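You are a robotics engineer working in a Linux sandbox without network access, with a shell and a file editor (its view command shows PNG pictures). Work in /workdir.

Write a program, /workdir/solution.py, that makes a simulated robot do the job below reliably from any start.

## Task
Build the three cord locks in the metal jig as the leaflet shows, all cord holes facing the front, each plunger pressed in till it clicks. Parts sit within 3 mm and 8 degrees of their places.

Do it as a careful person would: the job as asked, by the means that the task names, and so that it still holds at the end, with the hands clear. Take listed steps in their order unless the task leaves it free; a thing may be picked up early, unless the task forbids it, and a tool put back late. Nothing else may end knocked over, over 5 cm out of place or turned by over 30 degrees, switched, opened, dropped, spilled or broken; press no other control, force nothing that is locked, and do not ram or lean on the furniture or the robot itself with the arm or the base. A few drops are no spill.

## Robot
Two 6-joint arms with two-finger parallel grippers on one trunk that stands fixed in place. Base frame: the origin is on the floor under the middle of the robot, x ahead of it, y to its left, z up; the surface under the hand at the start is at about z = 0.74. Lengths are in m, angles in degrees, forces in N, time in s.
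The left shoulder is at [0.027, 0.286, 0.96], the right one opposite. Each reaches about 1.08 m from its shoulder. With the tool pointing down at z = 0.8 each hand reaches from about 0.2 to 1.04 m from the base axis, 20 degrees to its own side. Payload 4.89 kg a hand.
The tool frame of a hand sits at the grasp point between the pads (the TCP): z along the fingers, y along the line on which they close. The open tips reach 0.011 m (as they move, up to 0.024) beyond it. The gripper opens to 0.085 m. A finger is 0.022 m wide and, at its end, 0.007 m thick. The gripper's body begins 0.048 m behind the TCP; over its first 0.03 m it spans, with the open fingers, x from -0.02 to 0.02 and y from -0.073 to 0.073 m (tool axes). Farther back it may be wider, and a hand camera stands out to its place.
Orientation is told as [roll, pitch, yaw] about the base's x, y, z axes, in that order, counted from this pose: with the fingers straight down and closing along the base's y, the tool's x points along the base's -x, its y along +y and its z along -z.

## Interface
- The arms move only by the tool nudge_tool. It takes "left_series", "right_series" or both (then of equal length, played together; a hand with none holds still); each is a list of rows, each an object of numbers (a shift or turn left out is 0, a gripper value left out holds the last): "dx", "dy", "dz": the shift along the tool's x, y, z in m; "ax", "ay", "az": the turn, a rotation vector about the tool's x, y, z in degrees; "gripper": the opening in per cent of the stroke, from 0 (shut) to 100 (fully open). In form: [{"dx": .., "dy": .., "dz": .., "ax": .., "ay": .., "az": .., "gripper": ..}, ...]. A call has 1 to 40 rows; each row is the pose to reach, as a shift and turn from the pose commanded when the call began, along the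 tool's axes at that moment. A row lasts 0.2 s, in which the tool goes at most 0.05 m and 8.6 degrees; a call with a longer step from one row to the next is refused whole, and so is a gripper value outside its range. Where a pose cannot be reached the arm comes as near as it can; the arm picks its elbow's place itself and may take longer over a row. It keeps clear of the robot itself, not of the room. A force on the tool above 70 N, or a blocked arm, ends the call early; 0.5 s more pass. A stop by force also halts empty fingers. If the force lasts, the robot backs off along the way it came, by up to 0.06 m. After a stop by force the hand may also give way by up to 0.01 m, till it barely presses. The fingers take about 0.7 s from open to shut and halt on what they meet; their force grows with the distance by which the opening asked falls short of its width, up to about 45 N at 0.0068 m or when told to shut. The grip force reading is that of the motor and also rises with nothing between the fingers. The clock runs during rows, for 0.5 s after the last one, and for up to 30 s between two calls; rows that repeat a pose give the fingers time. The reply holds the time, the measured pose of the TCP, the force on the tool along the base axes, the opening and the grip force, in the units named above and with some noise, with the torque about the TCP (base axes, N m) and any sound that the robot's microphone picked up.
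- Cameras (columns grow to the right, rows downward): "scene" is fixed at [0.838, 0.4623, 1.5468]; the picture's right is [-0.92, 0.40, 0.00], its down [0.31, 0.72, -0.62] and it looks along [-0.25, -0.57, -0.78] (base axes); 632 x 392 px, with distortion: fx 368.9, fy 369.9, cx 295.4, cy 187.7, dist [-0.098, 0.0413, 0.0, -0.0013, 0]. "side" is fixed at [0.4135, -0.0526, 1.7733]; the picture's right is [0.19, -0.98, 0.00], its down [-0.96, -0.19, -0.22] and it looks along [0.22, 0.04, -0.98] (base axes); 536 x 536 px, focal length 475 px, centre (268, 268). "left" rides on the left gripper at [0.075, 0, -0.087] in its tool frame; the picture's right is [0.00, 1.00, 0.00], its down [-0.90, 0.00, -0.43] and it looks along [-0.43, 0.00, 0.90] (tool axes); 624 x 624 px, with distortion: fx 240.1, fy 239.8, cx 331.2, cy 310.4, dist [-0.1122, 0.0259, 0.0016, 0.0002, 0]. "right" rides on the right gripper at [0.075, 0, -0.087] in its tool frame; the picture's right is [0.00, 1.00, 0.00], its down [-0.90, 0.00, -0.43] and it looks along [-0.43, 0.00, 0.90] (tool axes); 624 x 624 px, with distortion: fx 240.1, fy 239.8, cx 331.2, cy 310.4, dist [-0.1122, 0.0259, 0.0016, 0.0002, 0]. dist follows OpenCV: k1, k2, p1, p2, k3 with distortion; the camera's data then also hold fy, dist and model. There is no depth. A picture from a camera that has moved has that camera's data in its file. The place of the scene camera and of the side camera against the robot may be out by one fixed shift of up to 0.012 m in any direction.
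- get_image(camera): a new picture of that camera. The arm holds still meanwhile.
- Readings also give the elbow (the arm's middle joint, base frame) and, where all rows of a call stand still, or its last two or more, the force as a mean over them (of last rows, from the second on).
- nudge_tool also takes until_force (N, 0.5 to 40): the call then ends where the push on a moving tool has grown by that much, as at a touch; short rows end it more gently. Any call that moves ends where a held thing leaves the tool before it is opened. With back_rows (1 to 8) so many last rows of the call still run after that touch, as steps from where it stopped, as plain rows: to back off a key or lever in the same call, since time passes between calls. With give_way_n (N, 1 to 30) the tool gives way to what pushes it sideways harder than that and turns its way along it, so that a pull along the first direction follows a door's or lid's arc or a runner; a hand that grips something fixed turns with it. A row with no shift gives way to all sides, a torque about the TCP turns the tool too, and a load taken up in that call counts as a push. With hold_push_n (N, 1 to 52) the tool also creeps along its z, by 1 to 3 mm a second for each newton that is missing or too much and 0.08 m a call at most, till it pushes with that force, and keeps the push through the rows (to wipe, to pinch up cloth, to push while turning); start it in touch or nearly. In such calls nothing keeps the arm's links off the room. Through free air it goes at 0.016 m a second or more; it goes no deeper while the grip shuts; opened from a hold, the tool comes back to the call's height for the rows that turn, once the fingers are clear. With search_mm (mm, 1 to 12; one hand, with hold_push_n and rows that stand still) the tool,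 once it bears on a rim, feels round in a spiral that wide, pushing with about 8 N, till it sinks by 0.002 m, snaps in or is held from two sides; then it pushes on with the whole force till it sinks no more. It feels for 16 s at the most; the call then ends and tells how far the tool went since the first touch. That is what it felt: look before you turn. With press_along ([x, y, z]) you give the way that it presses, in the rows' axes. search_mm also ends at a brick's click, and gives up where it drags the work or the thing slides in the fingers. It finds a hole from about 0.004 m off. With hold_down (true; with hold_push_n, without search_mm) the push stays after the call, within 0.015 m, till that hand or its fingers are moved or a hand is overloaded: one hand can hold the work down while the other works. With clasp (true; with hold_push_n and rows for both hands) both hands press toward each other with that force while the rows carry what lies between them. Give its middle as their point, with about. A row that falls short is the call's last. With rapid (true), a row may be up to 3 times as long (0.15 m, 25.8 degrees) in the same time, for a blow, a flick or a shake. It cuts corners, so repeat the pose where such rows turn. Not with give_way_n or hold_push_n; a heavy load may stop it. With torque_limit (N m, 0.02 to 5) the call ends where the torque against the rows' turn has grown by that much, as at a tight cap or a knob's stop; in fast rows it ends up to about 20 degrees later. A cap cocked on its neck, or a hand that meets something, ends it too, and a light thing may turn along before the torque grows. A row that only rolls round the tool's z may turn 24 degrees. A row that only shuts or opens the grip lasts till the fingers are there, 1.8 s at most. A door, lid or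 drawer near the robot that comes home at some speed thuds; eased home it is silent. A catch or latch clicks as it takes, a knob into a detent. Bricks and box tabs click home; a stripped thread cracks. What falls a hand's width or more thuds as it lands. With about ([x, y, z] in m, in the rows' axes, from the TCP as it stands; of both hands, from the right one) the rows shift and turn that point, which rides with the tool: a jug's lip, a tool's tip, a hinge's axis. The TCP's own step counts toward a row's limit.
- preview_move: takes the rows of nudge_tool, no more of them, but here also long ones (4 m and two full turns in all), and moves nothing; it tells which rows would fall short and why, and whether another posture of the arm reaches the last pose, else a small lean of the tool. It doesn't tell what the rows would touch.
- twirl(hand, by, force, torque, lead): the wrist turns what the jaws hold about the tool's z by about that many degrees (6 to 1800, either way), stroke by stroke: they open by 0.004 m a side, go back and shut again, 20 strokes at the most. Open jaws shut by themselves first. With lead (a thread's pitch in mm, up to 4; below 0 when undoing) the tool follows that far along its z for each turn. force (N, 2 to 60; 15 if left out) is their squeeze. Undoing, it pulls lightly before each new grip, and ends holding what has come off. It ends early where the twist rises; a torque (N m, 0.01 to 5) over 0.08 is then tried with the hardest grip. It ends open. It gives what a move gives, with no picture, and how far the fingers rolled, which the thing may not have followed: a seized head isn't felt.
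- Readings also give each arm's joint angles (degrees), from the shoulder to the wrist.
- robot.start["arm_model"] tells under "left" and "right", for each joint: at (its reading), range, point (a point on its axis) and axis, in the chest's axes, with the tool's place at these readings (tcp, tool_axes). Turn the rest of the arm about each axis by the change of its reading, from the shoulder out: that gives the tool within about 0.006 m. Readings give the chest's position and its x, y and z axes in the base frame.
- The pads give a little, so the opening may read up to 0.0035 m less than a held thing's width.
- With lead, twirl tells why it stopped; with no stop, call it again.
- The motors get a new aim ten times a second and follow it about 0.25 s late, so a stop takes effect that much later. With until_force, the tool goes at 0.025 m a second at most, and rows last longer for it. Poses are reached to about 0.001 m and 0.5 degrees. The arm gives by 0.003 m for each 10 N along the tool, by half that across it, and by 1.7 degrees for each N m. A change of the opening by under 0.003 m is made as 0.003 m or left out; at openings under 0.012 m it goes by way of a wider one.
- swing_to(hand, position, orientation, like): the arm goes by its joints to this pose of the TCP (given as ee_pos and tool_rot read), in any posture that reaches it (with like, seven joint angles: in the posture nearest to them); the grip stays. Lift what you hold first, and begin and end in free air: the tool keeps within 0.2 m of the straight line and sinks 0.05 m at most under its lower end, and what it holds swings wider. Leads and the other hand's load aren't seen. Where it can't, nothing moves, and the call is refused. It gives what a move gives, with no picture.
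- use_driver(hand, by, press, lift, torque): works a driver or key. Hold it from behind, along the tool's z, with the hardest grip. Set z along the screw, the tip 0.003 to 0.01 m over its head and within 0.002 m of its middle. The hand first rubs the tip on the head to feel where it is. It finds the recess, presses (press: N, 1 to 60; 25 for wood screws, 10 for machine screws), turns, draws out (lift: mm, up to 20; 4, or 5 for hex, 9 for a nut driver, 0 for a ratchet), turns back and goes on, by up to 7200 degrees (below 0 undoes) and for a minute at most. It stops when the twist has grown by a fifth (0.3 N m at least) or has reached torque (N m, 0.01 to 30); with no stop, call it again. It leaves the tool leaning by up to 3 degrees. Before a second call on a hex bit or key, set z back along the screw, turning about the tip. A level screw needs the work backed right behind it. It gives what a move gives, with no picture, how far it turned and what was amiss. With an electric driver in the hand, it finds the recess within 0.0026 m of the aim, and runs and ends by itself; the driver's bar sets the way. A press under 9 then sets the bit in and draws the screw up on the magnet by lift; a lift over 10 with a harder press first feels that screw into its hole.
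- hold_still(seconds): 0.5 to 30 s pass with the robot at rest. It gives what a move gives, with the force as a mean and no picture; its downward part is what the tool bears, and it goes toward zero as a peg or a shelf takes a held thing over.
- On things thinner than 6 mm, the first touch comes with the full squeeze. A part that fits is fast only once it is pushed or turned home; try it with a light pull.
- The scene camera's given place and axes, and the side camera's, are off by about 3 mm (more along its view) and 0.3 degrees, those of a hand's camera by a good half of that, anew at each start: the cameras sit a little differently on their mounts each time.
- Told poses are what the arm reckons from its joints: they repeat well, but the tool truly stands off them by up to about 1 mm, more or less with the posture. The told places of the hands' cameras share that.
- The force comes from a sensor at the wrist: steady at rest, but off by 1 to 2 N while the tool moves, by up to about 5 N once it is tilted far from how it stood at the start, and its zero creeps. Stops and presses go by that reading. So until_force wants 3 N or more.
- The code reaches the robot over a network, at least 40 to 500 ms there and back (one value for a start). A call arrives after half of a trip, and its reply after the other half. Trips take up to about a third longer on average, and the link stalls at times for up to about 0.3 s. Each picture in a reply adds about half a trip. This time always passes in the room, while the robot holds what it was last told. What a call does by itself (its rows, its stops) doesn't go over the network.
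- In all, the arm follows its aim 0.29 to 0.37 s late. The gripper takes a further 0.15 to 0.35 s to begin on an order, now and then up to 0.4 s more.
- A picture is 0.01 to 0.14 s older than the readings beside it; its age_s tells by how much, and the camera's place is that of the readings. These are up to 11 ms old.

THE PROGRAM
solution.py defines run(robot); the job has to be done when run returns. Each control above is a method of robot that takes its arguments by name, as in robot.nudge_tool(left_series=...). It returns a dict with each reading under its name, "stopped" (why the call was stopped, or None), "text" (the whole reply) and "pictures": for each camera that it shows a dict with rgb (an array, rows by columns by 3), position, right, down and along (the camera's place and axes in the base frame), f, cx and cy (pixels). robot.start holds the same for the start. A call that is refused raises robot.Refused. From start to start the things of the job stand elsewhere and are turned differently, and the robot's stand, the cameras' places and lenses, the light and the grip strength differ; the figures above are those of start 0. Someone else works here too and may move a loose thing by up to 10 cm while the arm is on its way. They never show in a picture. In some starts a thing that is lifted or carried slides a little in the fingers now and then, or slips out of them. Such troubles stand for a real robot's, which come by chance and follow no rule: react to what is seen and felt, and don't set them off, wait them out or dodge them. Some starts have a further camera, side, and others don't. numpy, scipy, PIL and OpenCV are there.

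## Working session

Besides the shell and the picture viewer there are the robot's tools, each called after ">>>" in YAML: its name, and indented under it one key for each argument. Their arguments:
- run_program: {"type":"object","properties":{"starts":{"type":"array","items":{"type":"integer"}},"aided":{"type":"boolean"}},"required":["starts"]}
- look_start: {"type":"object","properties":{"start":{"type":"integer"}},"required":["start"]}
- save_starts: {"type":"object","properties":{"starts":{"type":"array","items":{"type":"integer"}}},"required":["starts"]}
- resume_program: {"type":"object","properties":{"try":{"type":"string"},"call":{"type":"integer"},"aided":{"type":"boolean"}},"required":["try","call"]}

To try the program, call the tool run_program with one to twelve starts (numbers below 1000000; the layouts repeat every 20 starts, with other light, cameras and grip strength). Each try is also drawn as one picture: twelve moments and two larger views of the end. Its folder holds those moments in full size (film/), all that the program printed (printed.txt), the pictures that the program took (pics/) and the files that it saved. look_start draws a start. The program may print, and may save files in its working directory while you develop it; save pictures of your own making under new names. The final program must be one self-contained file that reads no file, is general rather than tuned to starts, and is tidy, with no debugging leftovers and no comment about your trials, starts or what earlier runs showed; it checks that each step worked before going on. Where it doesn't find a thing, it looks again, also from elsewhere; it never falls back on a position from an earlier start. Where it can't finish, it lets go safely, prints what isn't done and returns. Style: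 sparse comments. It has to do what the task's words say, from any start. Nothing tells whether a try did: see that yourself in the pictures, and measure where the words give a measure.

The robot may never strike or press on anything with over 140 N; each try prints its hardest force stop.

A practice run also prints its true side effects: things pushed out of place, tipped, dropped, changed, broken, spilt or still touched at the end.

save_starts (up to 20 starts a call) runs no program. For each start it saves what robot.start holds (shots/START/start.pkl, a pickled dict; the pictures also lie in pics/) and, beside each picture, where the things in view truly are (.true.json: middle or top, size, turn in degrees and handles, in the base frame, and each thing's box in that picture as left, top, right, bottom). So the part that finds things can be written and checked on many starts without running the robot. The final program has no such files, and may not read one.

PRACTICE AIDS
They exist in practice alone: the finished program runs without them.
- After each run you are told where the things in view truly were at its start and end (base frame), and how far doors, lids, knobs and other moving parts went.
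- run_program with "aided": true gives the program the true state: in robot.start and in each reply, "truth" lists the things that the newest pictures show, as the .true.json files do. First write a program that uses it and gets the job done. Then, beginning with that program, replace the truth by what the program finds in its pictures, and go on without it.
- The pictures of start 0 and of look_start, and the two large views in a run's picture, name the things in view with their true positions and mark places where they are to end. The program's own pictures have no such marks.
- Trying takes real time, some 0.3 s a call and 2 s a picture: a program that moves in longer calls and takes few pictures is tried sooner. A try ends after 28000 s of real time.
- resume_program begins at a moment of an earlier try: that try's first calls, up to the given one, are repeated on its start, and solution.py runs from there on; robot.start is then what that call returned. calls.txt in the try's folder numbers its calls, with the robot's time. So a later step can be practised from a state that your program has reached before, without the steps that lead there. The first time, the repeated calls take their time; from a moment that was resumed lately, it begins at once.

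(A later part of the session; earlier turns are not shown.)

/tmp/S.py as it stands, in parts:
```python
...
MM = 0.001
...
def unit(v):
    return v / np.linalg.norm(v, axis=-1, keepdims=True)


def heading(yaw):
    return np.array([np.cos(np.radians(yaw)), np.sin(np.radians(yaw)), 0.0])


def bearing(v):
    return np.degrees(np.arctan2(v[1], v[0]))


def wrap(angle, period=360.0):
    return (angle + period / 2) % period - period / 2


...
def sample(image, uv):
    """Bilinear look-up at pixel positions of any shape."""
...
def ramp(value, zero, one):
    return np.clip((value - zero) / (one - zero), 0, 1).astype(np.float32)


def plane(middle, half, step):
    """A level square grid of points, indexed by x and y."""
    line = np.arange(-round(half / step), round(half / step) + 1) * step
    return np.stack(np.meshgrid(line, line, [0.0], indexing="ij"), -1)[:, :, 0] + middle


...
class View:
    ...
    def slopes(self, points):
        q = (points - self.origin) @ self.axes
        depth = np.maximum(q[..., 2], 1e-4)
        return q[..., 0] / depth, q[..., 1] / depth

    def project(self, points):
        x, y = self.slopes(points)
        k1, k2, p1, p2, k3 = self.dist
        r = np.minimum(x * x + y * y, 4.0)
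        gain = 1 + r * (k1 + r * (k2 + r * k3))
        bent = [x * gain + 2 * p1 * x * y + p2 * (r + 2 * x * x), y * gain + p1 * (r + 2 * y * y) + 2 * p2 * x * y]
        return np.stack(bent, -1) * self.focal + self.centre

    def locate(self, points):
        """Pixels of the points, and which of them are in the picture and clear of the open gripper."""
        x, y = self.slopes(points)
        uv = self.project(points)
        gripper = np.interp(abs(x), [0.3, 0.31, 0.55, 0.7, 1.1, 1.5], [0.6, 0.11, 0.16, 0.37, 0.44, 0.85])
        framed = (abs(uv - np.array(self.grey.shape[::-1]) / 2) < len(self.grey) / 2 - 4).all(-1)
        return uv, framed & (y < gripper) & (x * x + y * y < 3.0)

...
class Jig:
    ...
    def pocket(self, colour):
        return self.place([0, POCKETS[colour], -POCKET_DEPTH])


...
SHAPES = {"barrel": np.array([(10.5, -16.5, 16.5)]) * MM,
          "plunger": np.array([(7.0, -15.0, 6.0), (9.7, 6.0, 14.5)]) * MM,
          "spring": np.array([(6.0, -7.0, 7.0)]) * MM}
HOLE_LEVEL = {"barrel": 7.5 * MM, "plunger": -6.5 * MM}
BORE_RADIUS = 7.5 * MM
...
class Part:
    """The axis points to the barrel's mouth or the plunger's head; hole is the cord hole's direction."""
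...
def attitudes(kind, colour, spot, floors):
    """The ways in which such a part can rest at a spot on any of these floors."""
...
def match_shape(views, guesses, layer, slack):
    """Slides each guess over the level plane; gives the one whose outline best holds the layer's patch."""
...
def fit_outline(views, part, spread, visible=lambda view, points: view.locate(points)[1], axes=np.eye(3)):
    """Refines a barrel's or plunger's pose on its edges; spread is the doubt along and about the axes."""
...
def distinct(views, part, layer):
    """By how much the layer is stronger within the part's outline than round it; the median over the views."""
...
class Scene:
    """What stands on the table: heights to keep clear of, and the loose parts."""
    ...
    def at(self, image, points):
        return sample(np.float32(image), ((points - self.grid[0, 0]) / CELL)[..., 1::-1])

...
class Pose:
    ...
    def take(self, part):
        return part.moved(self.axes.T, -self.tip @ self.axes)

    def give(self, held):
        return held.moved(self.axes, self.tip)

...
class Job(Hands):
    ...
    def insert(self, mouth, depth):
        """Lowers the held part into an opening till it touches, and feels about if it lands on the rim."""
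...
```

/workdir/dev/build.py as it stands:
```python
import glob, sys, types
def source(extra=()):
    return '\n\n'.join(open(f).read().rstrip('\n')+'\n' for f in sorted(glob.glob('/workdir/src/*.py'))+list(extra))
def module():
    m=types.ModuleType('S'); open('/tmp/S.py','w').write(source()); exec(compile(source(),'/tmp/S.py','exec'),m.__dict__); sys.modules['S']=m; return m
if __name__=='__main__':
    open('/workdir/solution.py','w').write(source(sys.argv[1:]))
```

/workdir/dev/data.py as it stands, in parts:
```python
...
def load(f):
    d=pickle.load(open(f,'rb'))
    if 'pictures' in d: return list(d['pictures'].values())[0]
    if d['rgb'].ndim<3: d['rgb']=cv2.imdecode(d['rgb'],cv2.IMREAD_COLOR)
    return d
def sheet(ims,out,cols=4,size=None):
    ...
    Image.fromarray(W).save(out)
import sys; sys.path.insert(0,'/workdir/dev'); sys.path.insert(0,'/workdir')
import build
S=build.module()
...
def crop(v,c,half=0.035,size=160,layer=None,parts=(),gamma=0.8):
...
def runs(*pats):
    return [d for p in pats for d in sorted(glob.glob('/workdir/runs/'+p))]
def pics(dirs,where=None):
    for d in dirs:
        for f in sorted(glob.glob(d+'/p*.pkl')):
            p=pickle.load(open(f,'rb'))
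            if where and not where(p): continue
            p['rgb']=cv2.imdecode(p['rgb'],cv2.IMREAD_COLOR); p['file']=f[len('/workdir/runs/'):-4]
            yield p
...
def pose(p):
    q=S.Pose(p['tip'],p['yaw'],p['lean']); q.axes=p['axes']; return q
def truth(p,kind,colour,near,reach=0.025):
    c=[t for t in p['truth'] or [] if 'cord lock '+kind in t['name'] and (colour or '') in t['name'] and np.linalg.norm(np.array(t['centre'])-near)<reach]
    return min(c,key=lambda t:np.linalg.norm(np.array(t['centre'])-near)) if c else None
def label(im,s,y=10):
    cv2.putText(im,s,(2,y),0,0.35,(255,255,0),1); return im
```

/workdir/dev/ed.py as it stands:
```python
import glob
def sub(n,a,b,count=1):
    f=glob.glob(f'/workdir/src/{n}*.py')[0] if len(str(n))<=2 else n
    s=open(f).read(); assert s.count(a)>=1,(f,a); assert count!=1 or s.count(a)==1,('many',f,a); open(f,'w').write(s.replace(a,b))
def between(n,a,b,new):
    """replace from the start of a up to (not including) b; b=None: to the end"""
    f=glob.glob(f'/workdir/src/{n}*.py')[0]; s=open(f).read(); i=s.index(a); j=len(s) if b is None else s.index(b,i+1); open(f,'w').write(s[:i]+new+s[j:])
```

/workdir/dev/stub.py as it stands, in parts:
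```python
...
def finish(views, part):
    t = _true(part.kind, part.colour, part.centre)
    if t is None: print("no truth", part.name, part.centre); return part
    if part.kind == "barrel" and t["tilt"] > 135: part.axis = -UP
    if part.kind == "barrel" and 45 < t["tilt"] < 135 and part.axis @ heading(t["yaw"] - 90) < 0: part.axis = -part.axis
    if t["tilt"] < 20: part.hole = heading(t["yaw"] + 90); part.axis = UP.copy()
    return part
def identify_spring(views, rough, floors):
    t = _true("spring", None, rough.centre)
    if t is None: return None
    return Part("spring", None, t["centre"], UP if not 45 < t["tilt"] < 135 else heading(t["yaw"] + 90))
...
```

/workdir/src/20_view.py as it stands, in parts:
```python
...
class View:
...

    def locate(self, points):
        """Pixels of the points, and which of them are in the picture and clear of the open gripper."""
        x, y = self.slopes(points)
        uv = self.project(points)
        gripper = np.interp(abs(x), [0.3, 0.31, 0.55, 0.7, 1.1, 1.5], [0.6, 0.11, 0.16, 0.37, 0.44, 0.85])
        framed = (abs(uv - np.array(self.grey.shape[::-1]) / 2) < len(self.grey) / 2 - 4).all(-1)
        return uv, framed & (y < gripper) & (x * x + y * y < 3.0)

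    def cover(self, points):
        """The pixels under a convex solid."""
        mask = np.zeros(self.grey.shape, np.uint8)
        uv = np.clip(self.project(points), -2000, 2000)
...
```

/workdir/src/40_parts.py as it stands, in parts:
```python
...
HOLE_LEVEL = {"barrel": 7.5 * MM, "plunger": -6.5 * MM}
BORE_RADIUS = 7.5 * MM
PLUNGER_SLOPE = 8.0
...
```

```bash
cd /workdir && cat > src/45_measure.py <<'EOF'
def find_hole(views, part):
    """The cord hole's direction, and how much darker than the wall round it the hole is."""
    radius, angles, levels = part.shape[0, 0], np.arange(0.0, 360, 2), np.arange(-5.5, 5.6, 0.5) * MM
    spokes = part.spokes(angles)
    wall = part.centre + radius * spokes[:, None] + (HOLE_LEVEL[part.kind] + levels[:, None]) * part.axis
    aside = radius * np.sin(np.radians(angles[:, None] - angles[:90]))
    discs = ramp(np.hypot(aside.T[..., None], levels), HOLE_RADIUS + 0.6 * MM, HOLE_RADIUS - 0.9 * MM)
    discs -= discs.mean(2, keepdims=True)
    match, norm = 0.0, 1.0
    for view in views:
        facing = spokes @ unit(np.cross(part.axis, np.cross(view.origin - part.centre, part.axis)))
        weight = ramp(facing, 0.35, 0.7) * view.framed(wall).all(1)
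        shade = np.log(sample(view.rgb, view.project(wall)).mean(-1) + 8)
        pattern = discs - (weight @ discs)[:, None] / (weight.sum() + 1e-6)
        match -= (pattern * shade).sum(2) @ weight
        norm += (pattern ** 2).sum(2) @ weight
    score = match / np.sqrt(norm)
    best = score.argmax()
    before, peak, after = score.take([best - 1, best, best + 1], mode="wrap")
    angle = angles[best] + (before - after) / min(before - 2 * peak + after, -1e-9)
    return part.spokes(np.array(angle)), (match / norm)[best]


def hollow(views, part):
    """How much darker than its rim the barrel's front end is; None if no view shows that end."""
    end, spokes = part.centre + part.half * part.axis, part.spokes(np.arange(0, 360, 15))
    depths, weights = [], []
    for view in views:
        facing = unit(view.origin - end) @ part.axis
        if facing > 0.25 and view.framed(end):
            inner, rim = (np.median(sample(view.rgb, view.project(end + np.multiply.outer(radii, spokes) * MM)).mean(-1))
                          for radii in ([2, 4, 5.5], [8.6, 9.2]))
            depths.append(1 - inner / rim)
            weights.append(facing ** 2)
    return np.average(depths, weights=weights) if depths else None


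def identify(views, rough, floors):
    """The part of that colour, or the spring, that the views show near a rough one; or None."""
    if rough.kind == "spring":
        return identify_spring(views, rough, floors)
    guesses = [guess for kind in HOLE_LEVEL for guess in attitudes(kind, rough.colour, rough.centre, floors)]
    part = match_shape(views, guesses, rough.colour, 14 * MM)
    if part is None or distinct(views, part, part.colour) < 0.5:
        return None
    part, _ = fit_outline(views, part, np.r_[4 * MM, 4 * MM, 0.3 * MM, 0.01, 0.01, 0.2])
    return finish(views, part)
EOF
python - <<'EOF'
import sys; sys.path.insert(0,'/workdir/dev')
from ed import *
sub(40,"BORE_RADIUS = 7.5 * MM","HOLE_RADIUS, BORE_RADIUS = 3.25 * MM, 7.5 * MM")
sub(20,'''    def locate(self, points):
        """Pixels of the points, and which of them are in the picture and clear of the open gripper."""
        x, y = self.slopes(points)
        uv = self.project(points)
        gripper = np.interp(abs(x), [0.3, 0.31, 0.55, 0.7, 1.1, 1.5], [0.6, 0.11, 0.16, 0.37, 0.44, 0.85])
        framed = (abs(uv - np.array(self.grey.shape[::-1]) / 2) < len(self.grey) / 2 - 4).all(-1)
        return uv, framed & (y < gripper) & (x * x + y * y < 3.0)
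''','''    def locate(self, points):
        """Pixels of the points, and which of them are in the picture and clear of the open gripper."""
        x, y = self.slopes(points)
        uv = self.project(points)
        gripper = np.interp(abs(x), [0.3, 0.31, 0.55, 0.7, 1.1, 1.5], [0.6, 0.11, 0.16, 0.37, 0.44, 0.85])
        framed = (abs(uv - np.array(self.grey.shape[::-1]) / 2) < len(self.grey) / 2 - 4).all(-1)
        return uv, framed & (y < gripper) & (x * x + y * y < 3.0)

    def framed(self, points):
        return self.locate(points)[1]
''')
EOF
cat > dev/t_hand.py <<'EOF'
import sys; sys.path.insert(0,'/workdir/dev')
from data import *
kind=sys.argv[1]; MM=1e-3
ims=[];R=[]
for p in pics(runs('009*','010*'),lambda p:p['held'] and p['held'][0]==kind):
    v=view(p); P=pose(p); h=P.give(S.Part(*p['held']))
    t=truth(p,kind,h.colour,h.centre)
    f,agree=S.fit_outline([v],h,np.r_[0.3*MM,1.5*MM,2*MM,0.003,0.03,0.001],lambda v,pts:np.ones(len(pts),bool),P.axes)
    hole,depth=S.find_hole([v],f)
    e=S.wrap(S.bearing(hole)-t['yaw']-90,180)
    g=P.take(f); d=(g.centre-p['held'][2])*1e3
    print(p['file'][4:],p['side'][0],h.colour,'err %.1f depth %.2f agree %.2f'%(e,depth,agree),d.round(1),'tilt %.1f'%np.degrees(g.axis[0]), 'hollow %.2f'%S.hollow([v],f) if kind=='barrel' else '')
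    R.append(e)
    ims.append(label(crop(v,h.centre,0.022,170,gamma=0.6,parts=[f]),p['file'][9:]+' %.1f'%e))
print(np.mean(R),np.std(R)); sheet(ims[:48],'v/inhand_%s.png'%kind,8)
EOF
python dev/t_hand.py plunger; python dev/t_hand.py barrel
```

```text
start40/p061 r red err -15.9 depth 0.21 agree 0.90 [-0.6 -0.9  1.3] tilt 2.7 
start40/p067 r black err 15.1 depth 0.08 agree 0.66 [ 0.4 -0.6  1.3] tilt -5.7 
start40/p073 r teal err -6.9 depth 0.15 agree 0.74 [-0.6 -0.6  0.5] tilt 3.3 
start40/p074 r teal err 7.0 depth 0.30 agree 0.55 [-0.3 -0.2  1.5] tilt 3.0 
start42/p064 r red err -2.9 depth 0.14 agree 0.87 [-0.6  0.   1.5] tilt 2.9 
start42/p070 r black err 51.1 depth 0.16 agree 0.72 [ 0.4 -0.2  2.2] tilt -7.3 
start42/p076 r teal err 15.1 depth 0.18 agree 0.48 [-0.3  0.2  1.4] tilt 3.3 
start41/p062 r red err 3.9 depth 0.19 agree 0.89 [-0.7 -0.1  1.7] tilt 3.2 
start41/p063 r red err 16.8 depth 0.11 agree 0.92 [-0.7 -0.2  1.2] tilt 3.5 
start41/p069 r black err 24.9 depth 0.17 agree 0.70 [0.2 0.1 1. ] tilt -1.4 
start41/p075 r teal err -7.8 depth 0.16 agree 0.79 [-0.7 -0.4  1.7] tilt 3.5 
start44/p082 l red err 3.8 depth 0.21 agree 0.90 [-0.7  0.5  1.2] tilt 3.2 
start44/p088 r black err -3.7 depth 0.51 agree 0.94 [-0.5  0.4 -1.2] tilt 11.8 
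start44/p094 r teal err 10.3 depth 0.21 agree 0.68 [-0.4 -0.1  0.7] tilt 3.3 
start44/p095 r teal err 9.5 depth 0.43 agree 0.65 [-0.2  0.4  4.4] tilt 3.1 
start45/p065 r red err 12.7 depth 0.12 agree 0.95 [-0.7 -0.3  1.5] tilt 3.0 
start45/p071 r black err 13.6 depth 0.08 agree 0.66 [0.2 0.1 1. ] tilt -7.4 
start45/p072 r black err 24.0 depth 0.12 agree 0.65 [0.1 0.1 1. ] tilt -4.3 
start45/p078 r teal err 15.7 depth 0.17 agree 0.74 [-0.7 -0.3  1. ] tilt 3.4 
start46/p068 r red err 8.7 depth 0.20 agree 0.89 [-0.7 -0.7  0.3] tilt 3.6 
start46/p069 r red err 6.0 depth 0.17 agree 0.89 [-0.8 -0.3  0.2] tilt 3.7 
start46/p075 r black err -64.2 depth 0.23 agree 0.64 [ 0.2 -0.3  1.6] tilt -5.0 
start46/p076 r black err 47.9 depth 0.19 agree 0.74 [ 0.2 -0.5  2.5] tilt -7.0 
start46/p082 r teal err -14.2 depth 0.28 agree 0.70 [-0.5 -0.8  1.6] tilt 2.3 
start48/p070 r red err 8.5 depth 0.18 agree 0.92 [-0.7  0.2 -0.2] tilt 4.2 
start48/p071 r red err 12.3 depth 0.17 agree 0.93 [-0.7  0.3  1. ] tilt 4.5 
start48/p077 r black err -2.9 depth 0.40 agree 0.94 [-0.5  0.1 -1.3] tilt 12.4 
start48/p093 l black err -1.8 depth 0.46 agree 0.91 [-0.6  0.  -0.5] tilt 12.0 
start48/p109 r black err -1.3 depth 0.44 agree 0.72 [-0.6  0.3 -0.1] tilt 8.1 
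start48/p125 r teal err 10.0 depth 0.17 agree 0.87 [-0.6  0.1  1.4] tilt 4.0 
start55/p068 r red err 5.3 depth 0.30 agree 0.90 [-0.5  0.8  1. ] tilt 2.7 
start55/p074 r black err -2.2 depth 0.39 agree 0.91 [-0.4  0.8 -1.3] tilt 11.3 
start55/p075 r black err 16.3 depth 0.32 agree 0.80 [0.8 0.5 0.7] tilt -8.3 
start55/p081 r teal err 4.1 depth 0.26 agree 0.90 [-0.6  0.7  0.9] tilt 3.1 
start56/p120 r black err -0.5 depth 0.39 agree 0.72 [-0.8 -0.2 -0.2] tilt 9.7 
start56/p126 r teal err 12.6 depth 0.13 agree 0.72 [-0.6 -0.2  1.9] tilt 3.2 
start63/p061 r red err -7.5 depth 0.29 agree 0.95 [-0.6 -0.5  0.5] tilt 3.4 
start63/p062 r red err -8.3 depth 0.26 agree 0.92 [-0.7 -0.6  0.1] tilt 3.7 
start63/p068 r black err -56.2 depth 0.45 agree 0.62 [ 0.1 -0.8  0.6] tilt -6.1 
start63/p074 r teal err 11.4 depth 0.26 agree 0.66 [-0.5 -0.5  0.1] tilt 3.1 
4.251597100231916 20.016658194166922
start40/p028 l red err -3.5 depth 0.33 agree 0.83 [-0.3  0.2  0.5] tilt 0.5 hollow 0.62
start40/p034 r black err 0.0 depth 0.68 agree 0.67 [ 0.5 -0.9 -0.5] tilt -3.8 hollow 0.71
start40/p040 r teal err -1.8 depth 0.28 agree 0.77 [-0.1 -0.7  1.8] tilt 0.2 hollow 0.58
start42/p028 l red err -0.6 depth 0.38 agree 0.77 [-0.2  0.   0.9] tilt 0.7 hollow 0.63
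start42/p034 l black err -0.5 depth 0.57 agree 0.64 [ 0.3  0.  -0.8] tilt -3.0 hollow 0.78
start42/p040 l teal err -4.5 depth 0.27 agree 0.62 [-0.3  0.2  1.4] tilt 1.0 hollow 0.66
start41/p028 l red err 1.4 depth 0.44 agree 0.85 [0.2 0.  0.9] tilt 0.0 hollow 0.56
start41/p034 l black err 0.2 depth 0.62 agree 0.64 [ 0.5  0.2 -0.1] tilt -2.6 hollow 0.57
start41/p040 r teal err -0.7 depth 0.23 agree 0.78 [-0.5 -0.1  0.9] tilt 1.1 hollow 0.54
start44/p028 l red err -0.2 depth 0.20 agree 0.83 [ 0.1 -0.1 -0.1] tilt 1.4 hollow 0.63
start44/p034 l black err 0.4 depth 0.79 agree 0.87 [0.7 0.7 0.1] tilt -5.8 hollow 0.66
start44/p040 l teal err 20.5 depth 0.15 agree 0.63 [-0.3  0.4 -0. ] tilt 1.7 hollow 0.60
start45/p028 r red err -18.4 depth 0.11 agree 0.99 [-0.1 -0.5 -0. ] tilt 1.5 hollow 0.56
start45/p034 r black err 0.1 depth 0.73 agree 0.76 [ 0.8 -0.1  0.1] tilt -6.5 hollow 0.58
start45/p040 r teal err -2.7 depth 0.17 agree 0.71 [-0.5 -0.2  0.6] tilt 1.8 hollow 0.59
start46/p028 l red err 3.0 depth 0.25 agree 0.85 [-0.1  0.   0.2] tilt 1.0 hollow 0.60
start46/p034 l black err -0.7 depth 0.70 agree 0.83 [ 0.7 -0.1  0.7] tilt -7.1 hollow 0.72
start46/p040 l teal err 2.8 depth 0.22 agree 0.67 [0.2 0.1 0.8] tilt 1.1 hollow 0.62
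start48/p028 l red err 1.1 depth 0.40 agree 0.87 [ 0.3 -0.3  0.3] tilt 1.1 hollow 0.57
start48/p037 l black err 33.8 depth 0.10 agree 0.85 [ 0.9 -0.3  0.2] tilt -7.4 hollow -0.13
start48/p043 l teal err -19.4 depth 0.14 agree 0.73 [-0.3 -0.4  1.6] tilt 1.8 hollow 0.60
start50/p028 l red err -2.0 depth 0.25 agree 0.83 [-0.4  0.   0.6] tilt 0.9 hollow 0.64
start50/p049 r black err -1.9 depth 0.53 agree 0.63 [ 0.3  0.8 -0.4] tilt -3.9 hollow 0.73
start50/p055 l teal err 5.2 depth 0.10 agree 0.65 [-0.4  0.7  1.4] tilt 2.0 hollow 0.50
start55/p028 l red err -0.8 depth 0.36 agree 0.91 [ 0.1 -0.2  0.7] tilt 0.5 hollow 0.56
start55/p037 l black err 0.8 depth 0.67 agree 0.78 [0.9 0.1 0.5] tilt -8.6 hollow 0.53
start55/p043 r teal err -1.7 depth 0.22 agree 0.81 [-0.3  0.4 -0.2] tilt 1.4 hollow 0.52
start56/p028 r red err -5.5 depth 0.19 agree 0.81 [ 0.1 -0.2  0.1] tilt 1.9 hollow 0.62
start56/p034 l black err -0.6 depth 0.64 agree 0.63 [ 0.2  1.  -1. ] tilt -4.0 hollow 0.74
start56/p035 l black err -0.3 depth 0.83 agree 0.74 [ 0.5  1.1 -0. ] tilt -6.3 hollow 0.59
start56/p056 l teal err 7.2 depth 0.22 agree 0.71 [-0.4  1.  -0.2] tilt 1.8 hollow 0.55
start56/p057 l teal err 6.4 depth 0.22 agree 0.67 [-0.3  0.5 -0.6] tilt 1.1 hollow 0.59
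start57/p028 l red err -6.3 depth 0.27 agree 0.83 [-0.1  0.4  0.3] tilt 0.2 hollow 0.62
start57/p034 l black err -0.7 depth 0.67 agree 0.60 [0.7 0.9 0.1] tilt -3.1 hollow 0.74
start57/p040 l teal err -15.2 depth 0.26 agree 0.63 [-0.1  0.7  0.1] tilt 0.9 hollow 0.70
start57/p041 l teal err -17.3 depth 0.22 agree 0.59 [-0.2  0.6 -0. ] tilt 1.7 hollow 0.65
start63/p028 l red err 1.4 depth 0.42 agree 0.85 [-0.1  0.3  1.2] tilt 0.5 hollow 0.58
start63/p034 l black err 0.7 depth 0.54 agree 0.56 [0.3 0.5 0. ] tilt -3.7 hollow 0.61
start63/p040 l teal err 3.7 depth 0.15 agree 0.56 [-0.2  0.4  1.2] tilt 2.3 hollow 0.61
-0.43228797555617093 8.893954265953285
```

```bash
cd /workdir && cat > /tmp/a.py <<'EOF'
import sys; sys.path.insert(0,'/workdir/dev')
from data import *
MM=1e-3
ims=[]
for kind,names in (('plunger',['44/p082','48/p070','44/p088','55/p081']),('barrel',['44/p028','44/p034','44/p040','57/p040'])):
  for p in pics(runs('010*'),lambda p:p['held'] and p['held'][0]==kind):
    if p['file'][9:] not in names: continue
    v=view(p); P=pose(p); h=P.give(S.Part(*p['held']))
    t=truth(p,kind,h.colour,h.centre); print(t,h.centre*1e3)
    hd=S.heading(t['yaw']+90); hd*=np.sign(hd@(v.origin-h.centre)); a=np.radians(np.arange(0,360,15))[:,None]; s=np.cross(S.UP,hd); r=h.shape[0,0]
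    ring=h.centre+S.HOLE_LEVEL[kind]*S.UP+3.25*MM*(np.cos(a)*s+np.sin(a)*S.UP)+hd*np.sqrt(r*r-(3.25*MM*np.cos(a))**2)
    ims.append(label(crop(v,h.centre,0.02,340,gamma=0.6,parts=[h,ring]),p['file'][9:]))
sheet(ims,'v/a.png',4)
EOF
python /tmp/a.py
```

```text
{'name': 'red cord lock plunger', 'centre': [0.696, 0.131, 0.798], 'size': [0.02, 0.02, 0.03], 'yaw': -89.0, 'tilt': 1, 'foot_top_z': [0.782, 0.813]} [696.11 130.6  796.67]
{'name': 'black cord lock plunger', 'centre': [0.695, 0.07, 0.799], 'size': [0.02, 0.02, 0.03], 'yaw': -90.0, 'tilt': 1, 'foot_top_z': [0.784, 0.814]} [694.81  69.4  797.89]
{'name': 'red cord lock plunger', 'centre': [0.646, 0.081, 0.8], 'size': [0.02, 0.02, 0.03], 'yaw': 90.0, 'tilt': 0, 'foot_top_z': [0.784, 0.815]} [646.34  79.7  798.2 ]
{'name': 'teal cord lock plunger', 'centre': [0.746, -0.139, 0.8], 'size': [0.02, 0.02, 0.03], 'yaw': -90.0, 'tilt': 1, 'foot_top_z': [0.784, 0.815]} [ 746.31 -139.19  799.02]
{'name': 'red cord lock barrel', 'centre': [0.696, 0.131, 0.778], 'size': [0.022, 0.021, 0.033], 'yaw': 90.0, 'tilt': 1, 'foot_top_z': [0.761, 0.794]} [696.13 131.35 777.63]
{'name': 'black cord lock barrel', 'centre': [0.694, 0.071, 0.778], 'size': [0.022, 0.021, 0.033], 'yaw': 90.0, 'tilt': 0, 'foot_top_z': [0.761, 0.795]} [694.7   70.35 777.18]
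{'name': 'teal cord lock barrel', 'centre': [0.696, 0.011, 0.777], 'size': [0.022, 0.021, 0.033], 'yaw': -90.0, 'tilt': 0, 'foot_top_z': [0.76, 0.793]} [695.93  10.51 776.44]
{'name': 'teal cord lock barrel', 'centre': [0.746, 0.01, 0.778], 'size': [0.022, 0.021, 0.033], 'yaw': 78.0, 'tilt': 0, 'foot_top_z': [0.762, 0.795]} [746.04  10.15 778.34]
```

View /workdir/v/a.png

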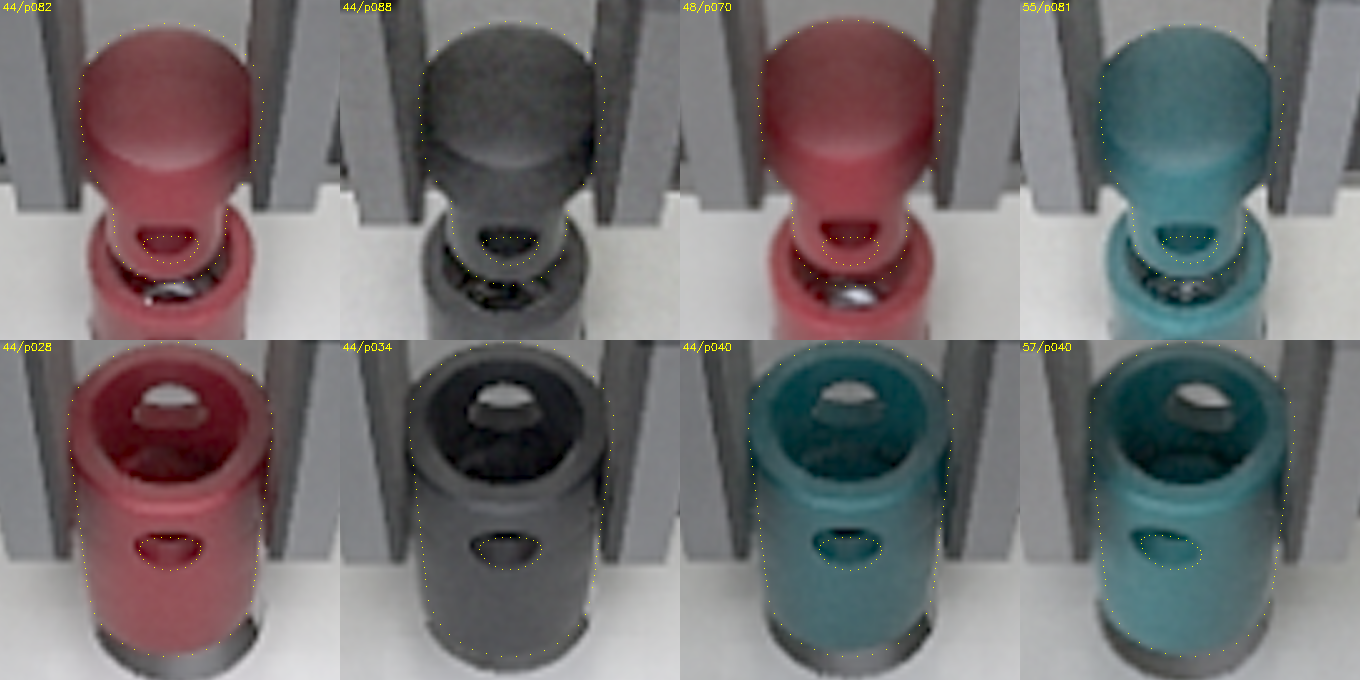

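```bash
cd /workdir && cat > dev/mkexam.py <<'EOF'
# groups the examine pictures of the runs: -> /tmp/exam.pkl list of (files, rough)
import sys; sys.path.insert(0,'/workdir/dev')
from data import *
def groups(dirs):
    for d in dirs:
        g=[]
        for p in pics([d]):
            w=p['where']
            if 'examine' in w and 'vantage' in w:
                if len(g)>=2: yield g; g=[]
                g.append(p)
            elif 'pick' in w and g: g.append(p); yield g; g=[]
            elif g: yield g; g=[]
def floors(p,c):
    t=p['jig'][0][2]-0.016
    return [t]
EOF
cat > /tmp/a.py <<'EOF'
import sys; sys.path.insert(0,'/workdir/dev')
from mkexam import *
MM=1e-3
acc={}
for g in groups(runs('009*','010*')):
    kind,col,c,ax=g[0]['rough']
    if kind=='spring': continue
    t=truth(g[-1],kind,col,c)
    if not t or t['tilt']>10: continue
    vs=[view(p) for p in g]
    z=g[0]['jig'][0][2]-0.016
    part=S.Part(kind,col,[*t['centre'][:2],z-S.SHAPES[kind][0,1]])
    f,ag=S.fit_outline(vs,part,np.r_[4*MM,4*MM,0.3*MM,0.002,0.002,0.002])
    for v in vs:
        hd=S.heading(t['yaw']+90); hd*=np.sign(hd@(v.origin-f.centre))
        az=S.wrap(S.bearing(v.origin-f.centre)-S.bearing(hd))
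        r=f.shape[0,0]; a=np.arange(-7,7.01,0.25)*MM/r*np.sign(az); h=np.arange(7,-7.01,-0.25)*MM
        sp=f.spokes(np.degrees(a),hd)
        W=f.centre+r*sp[None]+(S.HOLE_LEVEL[kind]+h)[:,None,None]*f.axis
        u=np.log(S.sample(v.rgb,v.project(W)).mean(-1)+8); u-=np.median(u)
        acc.setdefault((kind,col,int(min(abs(az),69)//14)),[]).append(u)
ims=[]
for kind in ('barrel','plunger'):
  for b in range(5):
    for col in S.POCKETS:
        L=acc.get((kind,col,b),[np.zeros((57,57))])
        im=cv2.resize(np.dstack([np.clip(140+200*np.mean(L,0),0,255)]*3).astype('u1'),(114,114)); cv2.circle(im,(57,57),26,(255,255,0))
        ims.append(label(im,'%s %d n%d'%(col,b*14,len(L))))
sheet([ims[k*15+b*3+c] for c in range(3) for k in range(2) for b in range(5)],'v/a.png',10)
EOF
python /tmp/a.py
```

```text
(no output)
```

View /workdir/v/a.png

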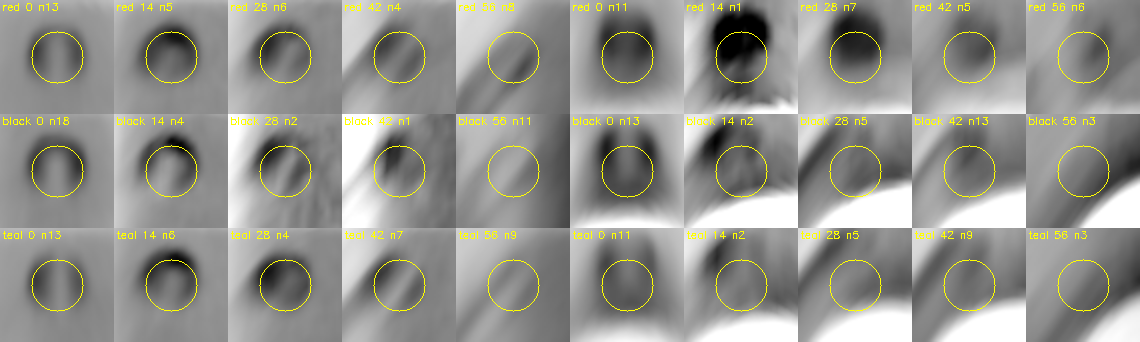

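```bash
cd /workdir && cat > /tmp/a.py <<'EOF'
import sys; sys.path.insert(0,'/workdir/dev')
from mkexam import *
MM=1e-3
ims=[]
for p in pics(runs('009*','010*'),lambda p:'inspect' in p['where'] and p['step'][0]=='spring'):
    v=view(p); seat=v.jig.pocket(p['step'][1])
    ims.append(label(crop(v,seat+0.025*S.UP,0.018,110,gamma=0.6),p['file'][9:]))
print(len(ims))
ims=ims[:36]+[ims[0]*0]*(36-len(ims))
for g in list(g for g in groups(runs('009*','010*')) if g[0]['rough'][0]=='spring' and len(g)==3)[::2][:16]:
    for p in g:
        t=truth(g[-1],'spring',None,p['rough'][2])
        ims.append(label(crop(view(p),np.array(t['centre'] if t else p['rough'][2]),0.018,110,gamma=0.9),p['file'][9:]+' %s'%(t and t['tilt'])))
sheet(ims,'v/a.png',12)
EOF
python /tmp/a.py
```

```text
33
```

View /workdir/v/a.png

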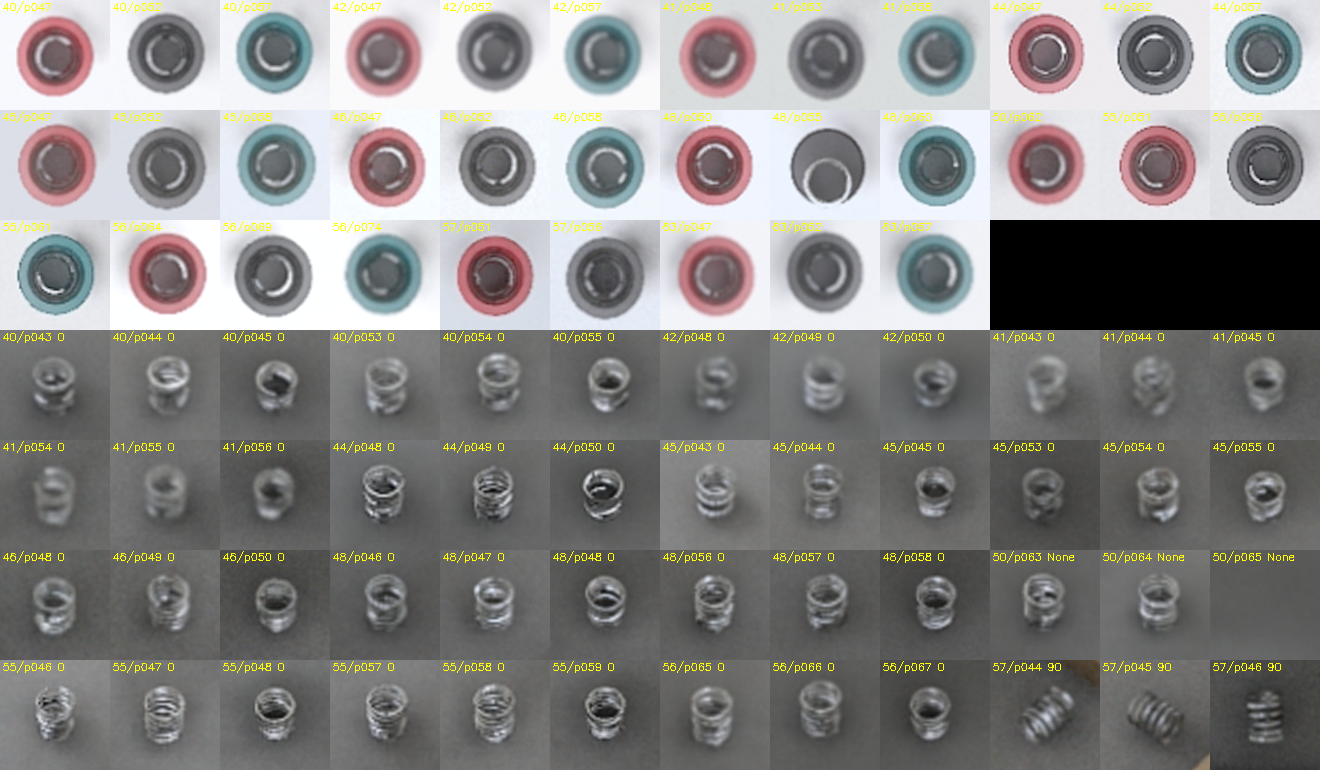

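```bash
cd /workdir && cat > /tmp/a.py <<'EOF'
import sys; sys.path.insert(0,'/workdir/dev')
from mkexam import *
import resource
MM=1e-3
P=list(pics(runs('010_start56')))
print([(p['file'][-3:],p['where'][0]) for p in P[74:92]])
sv=[p for p in P if 'survey' in p['where']][24:36]
print([p['file'] for p in sv], resource.getrusage(0).ru_maxrss//1000)
vs=[view(p) for p in sv]; sc=S.Scene(vs,vs[-1].jig)
print(resource.getrusage(0).ru_maxrss//1000)
for q in sc.parts: print(q.name,q.centre*1e3,q.axis)
ex=[p for p in P if p['step']==('plunger','red') and 'examine' in p['where']][:2]
c=np.array([0.727,-0.288,0.75])
print(truth(ex[0],'plunger','red',c))
ims=[crop(view(p),c,0.09,400) for p in ex]
G=S.plane(c,0.1,0.5*MM)[::-1,::-1]
im=np.dstack([255*(sc.at(g,G)<1*MM) for h,g in sc.gaps]).astype('u1'); im[sc.at(sc.leaflet_gap,G)<1*MM]=128
cv2.circle(im,(200,200),20,(255,255,0)); ims.append(im[:400,:400])
sheet(ims,'v/a.png',3)
EOF
python /tmp/a.py
```

```text
[('075', 'vantage'), ('076', 'vantage'), ('077', 'survey'), ('078', 'survey'), ('079', 'survey'), ('080', 'survey'), ('081', 'survey'), ('082', 'survey'), ('083', 'survey'), ('084', 'survey'), ('085', 'survey'), ('086', 'survey'), ('087', 'survey'), ('088', 'survey'), ('089', 'vantage'), ('090', 'vantage'), ('091', 'survey'), ('092', 'survey')]
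['010_start56/p077', '010_start56/p078', '010_start56/p079', '010_start56/p080', '010_start56/p081', '010_start56/p082', '010_start56/p083', '010_start56/p084', '010_start56/p085', '010_start56/p086', '010_start56/p087', '010_start56/p088'] 248
613
red plunger [ 727.01 -288.93  749.76] [0.5  0.86 0.14]
red plunger [697.01  80.07 760.67] [0. 0. 1.]
black plunger [696.51  21.07 760.67] [0. 0. 1.]
black plunger [ 577.51 -229.93  763.67] [0. 0. 1.]
teal plunger [ 632.51 -249.93  763.67] [0. 0. 1.]
teal plunger [697.01 -39.43 760.67] [0. 0. 1.]
{'name': 'red cord lock plunger', 'centre': [0.727, -0.288, 0.749], 'size': [0.02, 0.02, 0.03], 'yaw': -51.0, 'tilt': 81, 'foot_top_z': [0.733, 0.765]}
```

View /workdir/v/a.png

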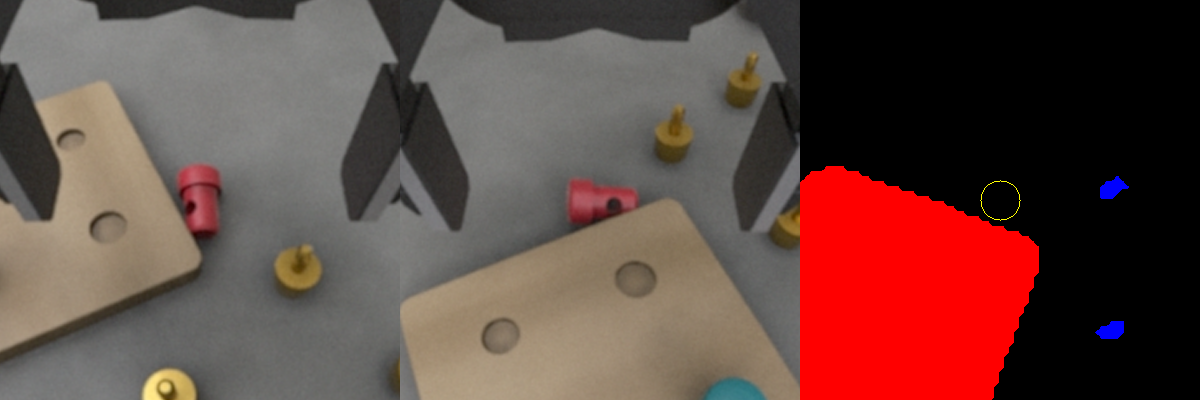

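```bash
cd /workdir && cat > /tmp/a.py <<'EOF'
import re,glob,numpy as np
A=[];B=[]
for f in glob.glob('runs/010*/log.txt'):
    last={}; 
    for l in open(f):
        m=re.search(r'p\d+ (\w) (\S+) rows(\d+).*err \[([^\]]*)\]',l)
        if not m: continue
        e=np.array(m[4].split(),float); a=m[1]
        if 'stopped' in l or 'search' in l or np.abs(e).max()>4: last.pop(a,None); continue
        if m[2].startswith('grip'): continue
        if a in last: (B if 'settle' in m[2] else A).append(np.r_[last[a],e])
        last[a]=e
for X in (A,B):
    X=np.array(X); print(len(X),X.std(0).round(2),[np.corrcoef(X[:,k],X[:,k+3])[0,1].round(2) for k in range(3)])
EOF
python /tmp/a.py; grep -h -A3 "feel_down<insert.*plunger" runs/010_start4[14]/log.txt | cut -c1-260 | head -16; python - <<'EOF'
import pickle,glob
d=pickle.load(open(glob.glob('/workdir/shots/*/start.pkl')[0],'rb')); print([k for k in d]); print(d['text'][:600])
EOF
```

```text
1307 [0.5  0.4  0.47 0.53 0.41 0.52] [np.float64(-0.24), np.float64(-0.31), np.float64(-0.17)]
147 [0.56 0.46 0.51 0.42 0.42 0.41] [np.float64(-0.3), np.float64(-0.34), np.float64(-0.27)]
 401.9 p63 r feel_down<insert<install rows16 held=red plunger tip [646.8  31.2 783.8] yaw 12.7 lean -0.2 err [-0.   0.4  3.5] w 19.1 F [-0.1  0.1  1.5] {'until_force': 5.0} stopped in row 16 (right hand): the force on the tool changed by as much as was asked; 
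 405.5 p63 r feel_down<press<install rows22 held=red plunger tip [647.3  31.4 782.2] yaw 12.7 lean -0.1 err [ 0.5  0.2 18.4] w 19.1 F [0.2 0.3 2.2] {'until_force': 20.0} stopped in row 14 (right hand): the force on the tool changed by as much as was asked; the
 407.5 p63 r grip<release<install rows3 held=None tip [647.1  31.3 781.8] yaw 12.7 lean -0.1 err [-0.2 -0.1 -0.4] w 29.3 F [ 0.  -0.2  0. ]   
 409.0 p63 r follow<release<install rows3 held=None tip [647.3  30.9 811.9] yaw 12.7 lean 0.1 err [ 0.1 -0.3  0.1] w 29.3 F [ 0.3 -0.1 -0.3]   
--
 447.6 p69 r feel_down<insert<install rows16 held=black plunger tip [645.7 -29.1 783.4] yaw 0.3 lean 0.2 err [0.3 0.3 2.6] w 19.5 F [-0.6 -0.3  4.2] {'until_force': 5.0}  
 452.0 p69 r feel_down<press<install rows22 held=black plunger tip [646.2 -29.5 777.7] yaw 0.3 lean 0.7 err [ 0.5 -0.4 14.3] w 19.5 F [0.3 0.3 1.8] {'until_force': 20.0} stopped in row 18 (right hand): the force on the tool changed by as much as was asked; the
 453.9 p69 r grip<release<install rows3 held=None tip [644.5 -29.2 776.8] yaw 0.3 lean -0.0 err [-1.7  0.2 -0.9] w 30.0 F [-0.4  0.1  0.1]   
 455.4 p69 r follow<release<install rows3 held=None tip [644.6 -29.4 807.3] yaw 0.3 lean 0.3 err [ 0.1 -0.2  0.5] w 30.0 F [-0.4  0.2  0.1]   
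--
 496.6 p75 r feel_down<insert<install rows16 held=teal plunger tip [646.  -89.1 783. ] yaw 0.9 lean 0.1 err [0.1 0.2 2.9] w 19.5 F [-0.6 -0.3  1.2] {'until_force': 5.0} stopped in row 16 (right hand): the force on the tool changed by as much as was asked; the 
 500.2 p75 r feel_down<press<install rows22 held=teal plunger tip [647.5 -88.5 781.7] yaw 0.9 lean 0.3 err [ 1.5  0.6 18.7] w 19.5 F [-0.2 -0.6  2.2] {'until_force': 20.0} stopped in row 14 (right hand): the force on the tool changed by as much as was asked; t
 502.1 p75 r grip<release<install rows3 held=None tip [646.6 -89.3 780.3] yaw 0.9 lean -0.0 err [-0.9 -0.8 -1.4] w 29.3 F [-0.5 -0.2 -0.2]   
 503.6 p75 r follow<release<install rows3 held=None tip [645.9 -89.4 811.1] yaw 0.9 lean -0.0 err [-0.7 -0.1  0.8] w 29.3 F [-0.3 -0.1  0. ]   
--
 622.7 p82 l feel_down<insert<install rows16 held=red plunger tip [696.8 130.1 784. ] yaw -0.6 lean -0.0 err [ 1.2 -0.3  3.3] w 19.5 F [1.5 0.4 1.1] {'until_force': 5.0} stopped in row 16 (left hand): the force on the tool changed by as much as was asked; the 
['stopped', 'text', 't', 'left_ee_pos', 'left_tool_rot', 'left_force', 'left_ft_torque', 'left_width', 'left_grasp_force', 'left_joint angles', 'left_elbow', 'right_ee_pos', 'right_tool_rot', 'right_force', 'right_ft_torque', 'right_width', 'right_grasp_force', 'right_joint angles', 'right_elbow', 'chest position', 'chest axes', 'pictures', 'arm_model']
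t: 0.0
left_ee_pos: [0.5764, 0.2948, 1.0402]
left_tool_rot: [0.0, 0.0, 0.0]
left_force: [0.0, 0.0, 0.0]
left_ft_torque: [0.0, 0.0, 0.0]
left_width: 0.0851
left_grasp_force: 0.1
left_joint angles: [-1.0, 4.8, 0.0, 100.2, 105.0, 90.0, -1.0]
left_elbow: [0.0961, 0.4141, 1.3838]
right_ee_pos: [0.7017, -0.3837, 1.0416]
right_tool_rot: [0.0, 0.0, -0.1]
right_force: [0.0, 0.0, 0.0]
right_ft_torque: [0.0, 0.0, 0.0]
right_width: 0.0851
right_grasp_force: 0.1
right_joint angles: [-8.8, 19.8, 0.0, 81.4, 101.2, 90.0, -8.7]
right_elbow: [0.2029, -0.435, 1.36]
chest position: [-0.0002, 0.0, 0.9599]
chest ax
```

```bash
cd /workdir && cat > dev/moves.py <<'EOF'
import sys; sys.path.insert(0,'/workdir/dev')
from data import *
for d in runs(*sys.argv[1:]):
    last={}
    for f in sorted(glob.glob(d+'/p*.pkl')):
        p=pickle.load(open(f,'rb'))
        for t in p['truth'] or []:
            c=np.array(t.get('centre',t.get('top',[0,0,0]))); n=t['name']
            known=last.setdefault(n,[])
            if all(np.linalg.norm(c-k)>0.006 for k,_ in known):
                J=p['jig'] and p['jig'][0]
                if int(f[-7:-4])>25 and c[2]<0.772 and not (J is not None and abs(c[0]-J[0])<0.01 and abs(c[1]-J[1])<0.07):
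                    print(d[14:],f[-7:-4],n,c*1e3,'tilt',t.get('tilt'),p['step'],p['where'][:2],'| before:',[(k*1e3).astype(int).tolist()[:2] for k,_ in known][:3])
                known.append((c,f))
EOF
python dev/moves.py '009*' '010*' | cut -c1-220
```

```text
009_start42 061 red cord lock plunger [526.  11. 755.] tilt 0 ('plunger', 'red') ['vantage', 'examine'] | before: [[861, -117]]
010_start44 061 red cord lock plunger [577. -10. 755.] tilt 0 ('plunger', 'red') ['vantage', 'examine'] | before: [[874, -140]]
010_start44 064 red cord lock plunger [635.  66. 749.] tilt 82 ('plunger', 'red') ['survey', 'build'] | before: [[874, -140], [577, -10]]
010_start44 079 red cord lock plunger [576.  69. 755.] tilt 0 ('plunger', 'red') ['vantage', 'examine'] | before: [[874, -140], [577, -10], [635, 66]]
010_start45 062 red cord lock plunger [ 477. -131.  755.] tilt 0 ('plunger', 'red') ['vantage', 'examine'] | before: [[729, -168]]
010_start46 054 bottom stiffener [ 897. -570.  756.] tilt 0 ('spring', 'teal') ['vantage', 'examine'] | before: []
010_start46 062 red cord lock plunger [ 586. -219.  749.] tilt 82 ('plunger', 'red') ['vantage', 'examine'] | before: [[792, -278]]
010_start46 065 red cord lock plunger [ 585. -220.  755.] tilt 0 ('plunger', 'red') ['vantage', 'examine'] | before: [[792, -278], [586, -219]]
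010_start48 064 red cord lock plunger [526. -58. 749.] tilt 82 ('plunger', 'red') ['vantage', 'examine'] | before: [[745, -200]]
010_start48 067 red cord lock plunger [527. -60. 755.] tilt 0 ('plunger', 'red') ['vantage', 'examine'] | before: [[745, -200], [526, -58]]
010_start48 078 black cord lock plunger [527.  20. 755.] tilt 0 ('plunger', 'black') ['survey', 'build'] | before: [[515, -259], [646, 20]]
010_start50 034 black cord lock barrel [482. 129. 756.] tilt 0 ('barrel', 'black') ['survey', 'build'] | before: [[399, 172]]
010_start50 065 cord lock spring [ 476. -221.  747.] tilt 1 ('spring', 'black') ['pick', 'fetch'] | before: [[654, 172], [547, -225], [756, 19]]
010_start55 034 black cord lock barrel [626. 159. 756.] tilt 0 ('barrel', 'black') ['vantage', 'examine'] | before: [[728, 173]]
010_start55 062 bottom stiffener [ 897. -670.  756.] tilt 0 ('plunger', 'red') ['vantage', 'examine'] | before: []
010_start55 065 red cord lock plunger [ 607. -319.  755.] tilt 0 ('plunger', 'red') ['vantage', 'examine'] | before: [[902, -331]]
010_start56 041 teal cord lock barrel [682. 140. 756.] tilt 0 ('barrel', 'teal') ['survey', 'build'] | before: [[654, 282]]
010_start56 072 bottom stiffener [ 847. -570.  756.] tilt 0 ('spring', 'teal') ['pick', 'fetch'] | before: []
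010_start57 047 cord lock spring [625. -30. 747.] tilt 0 ('spring', 'red') ['vantage', 'examine'] | before: [[807, 62], [802, -72], [670, -87]]
010_start57 060 cord lock spring [626. -20. 746.] tilt 90 ('spring', 'teal') ['survey', 'build'] | before: [[807, 62], [802, -72], [670, -87]]
010_start63 058 bottom stiffener [ 897. -520.  756.] tilt 0 ('plunger', 'red') ['vantage', 'examine'] | before: []
```

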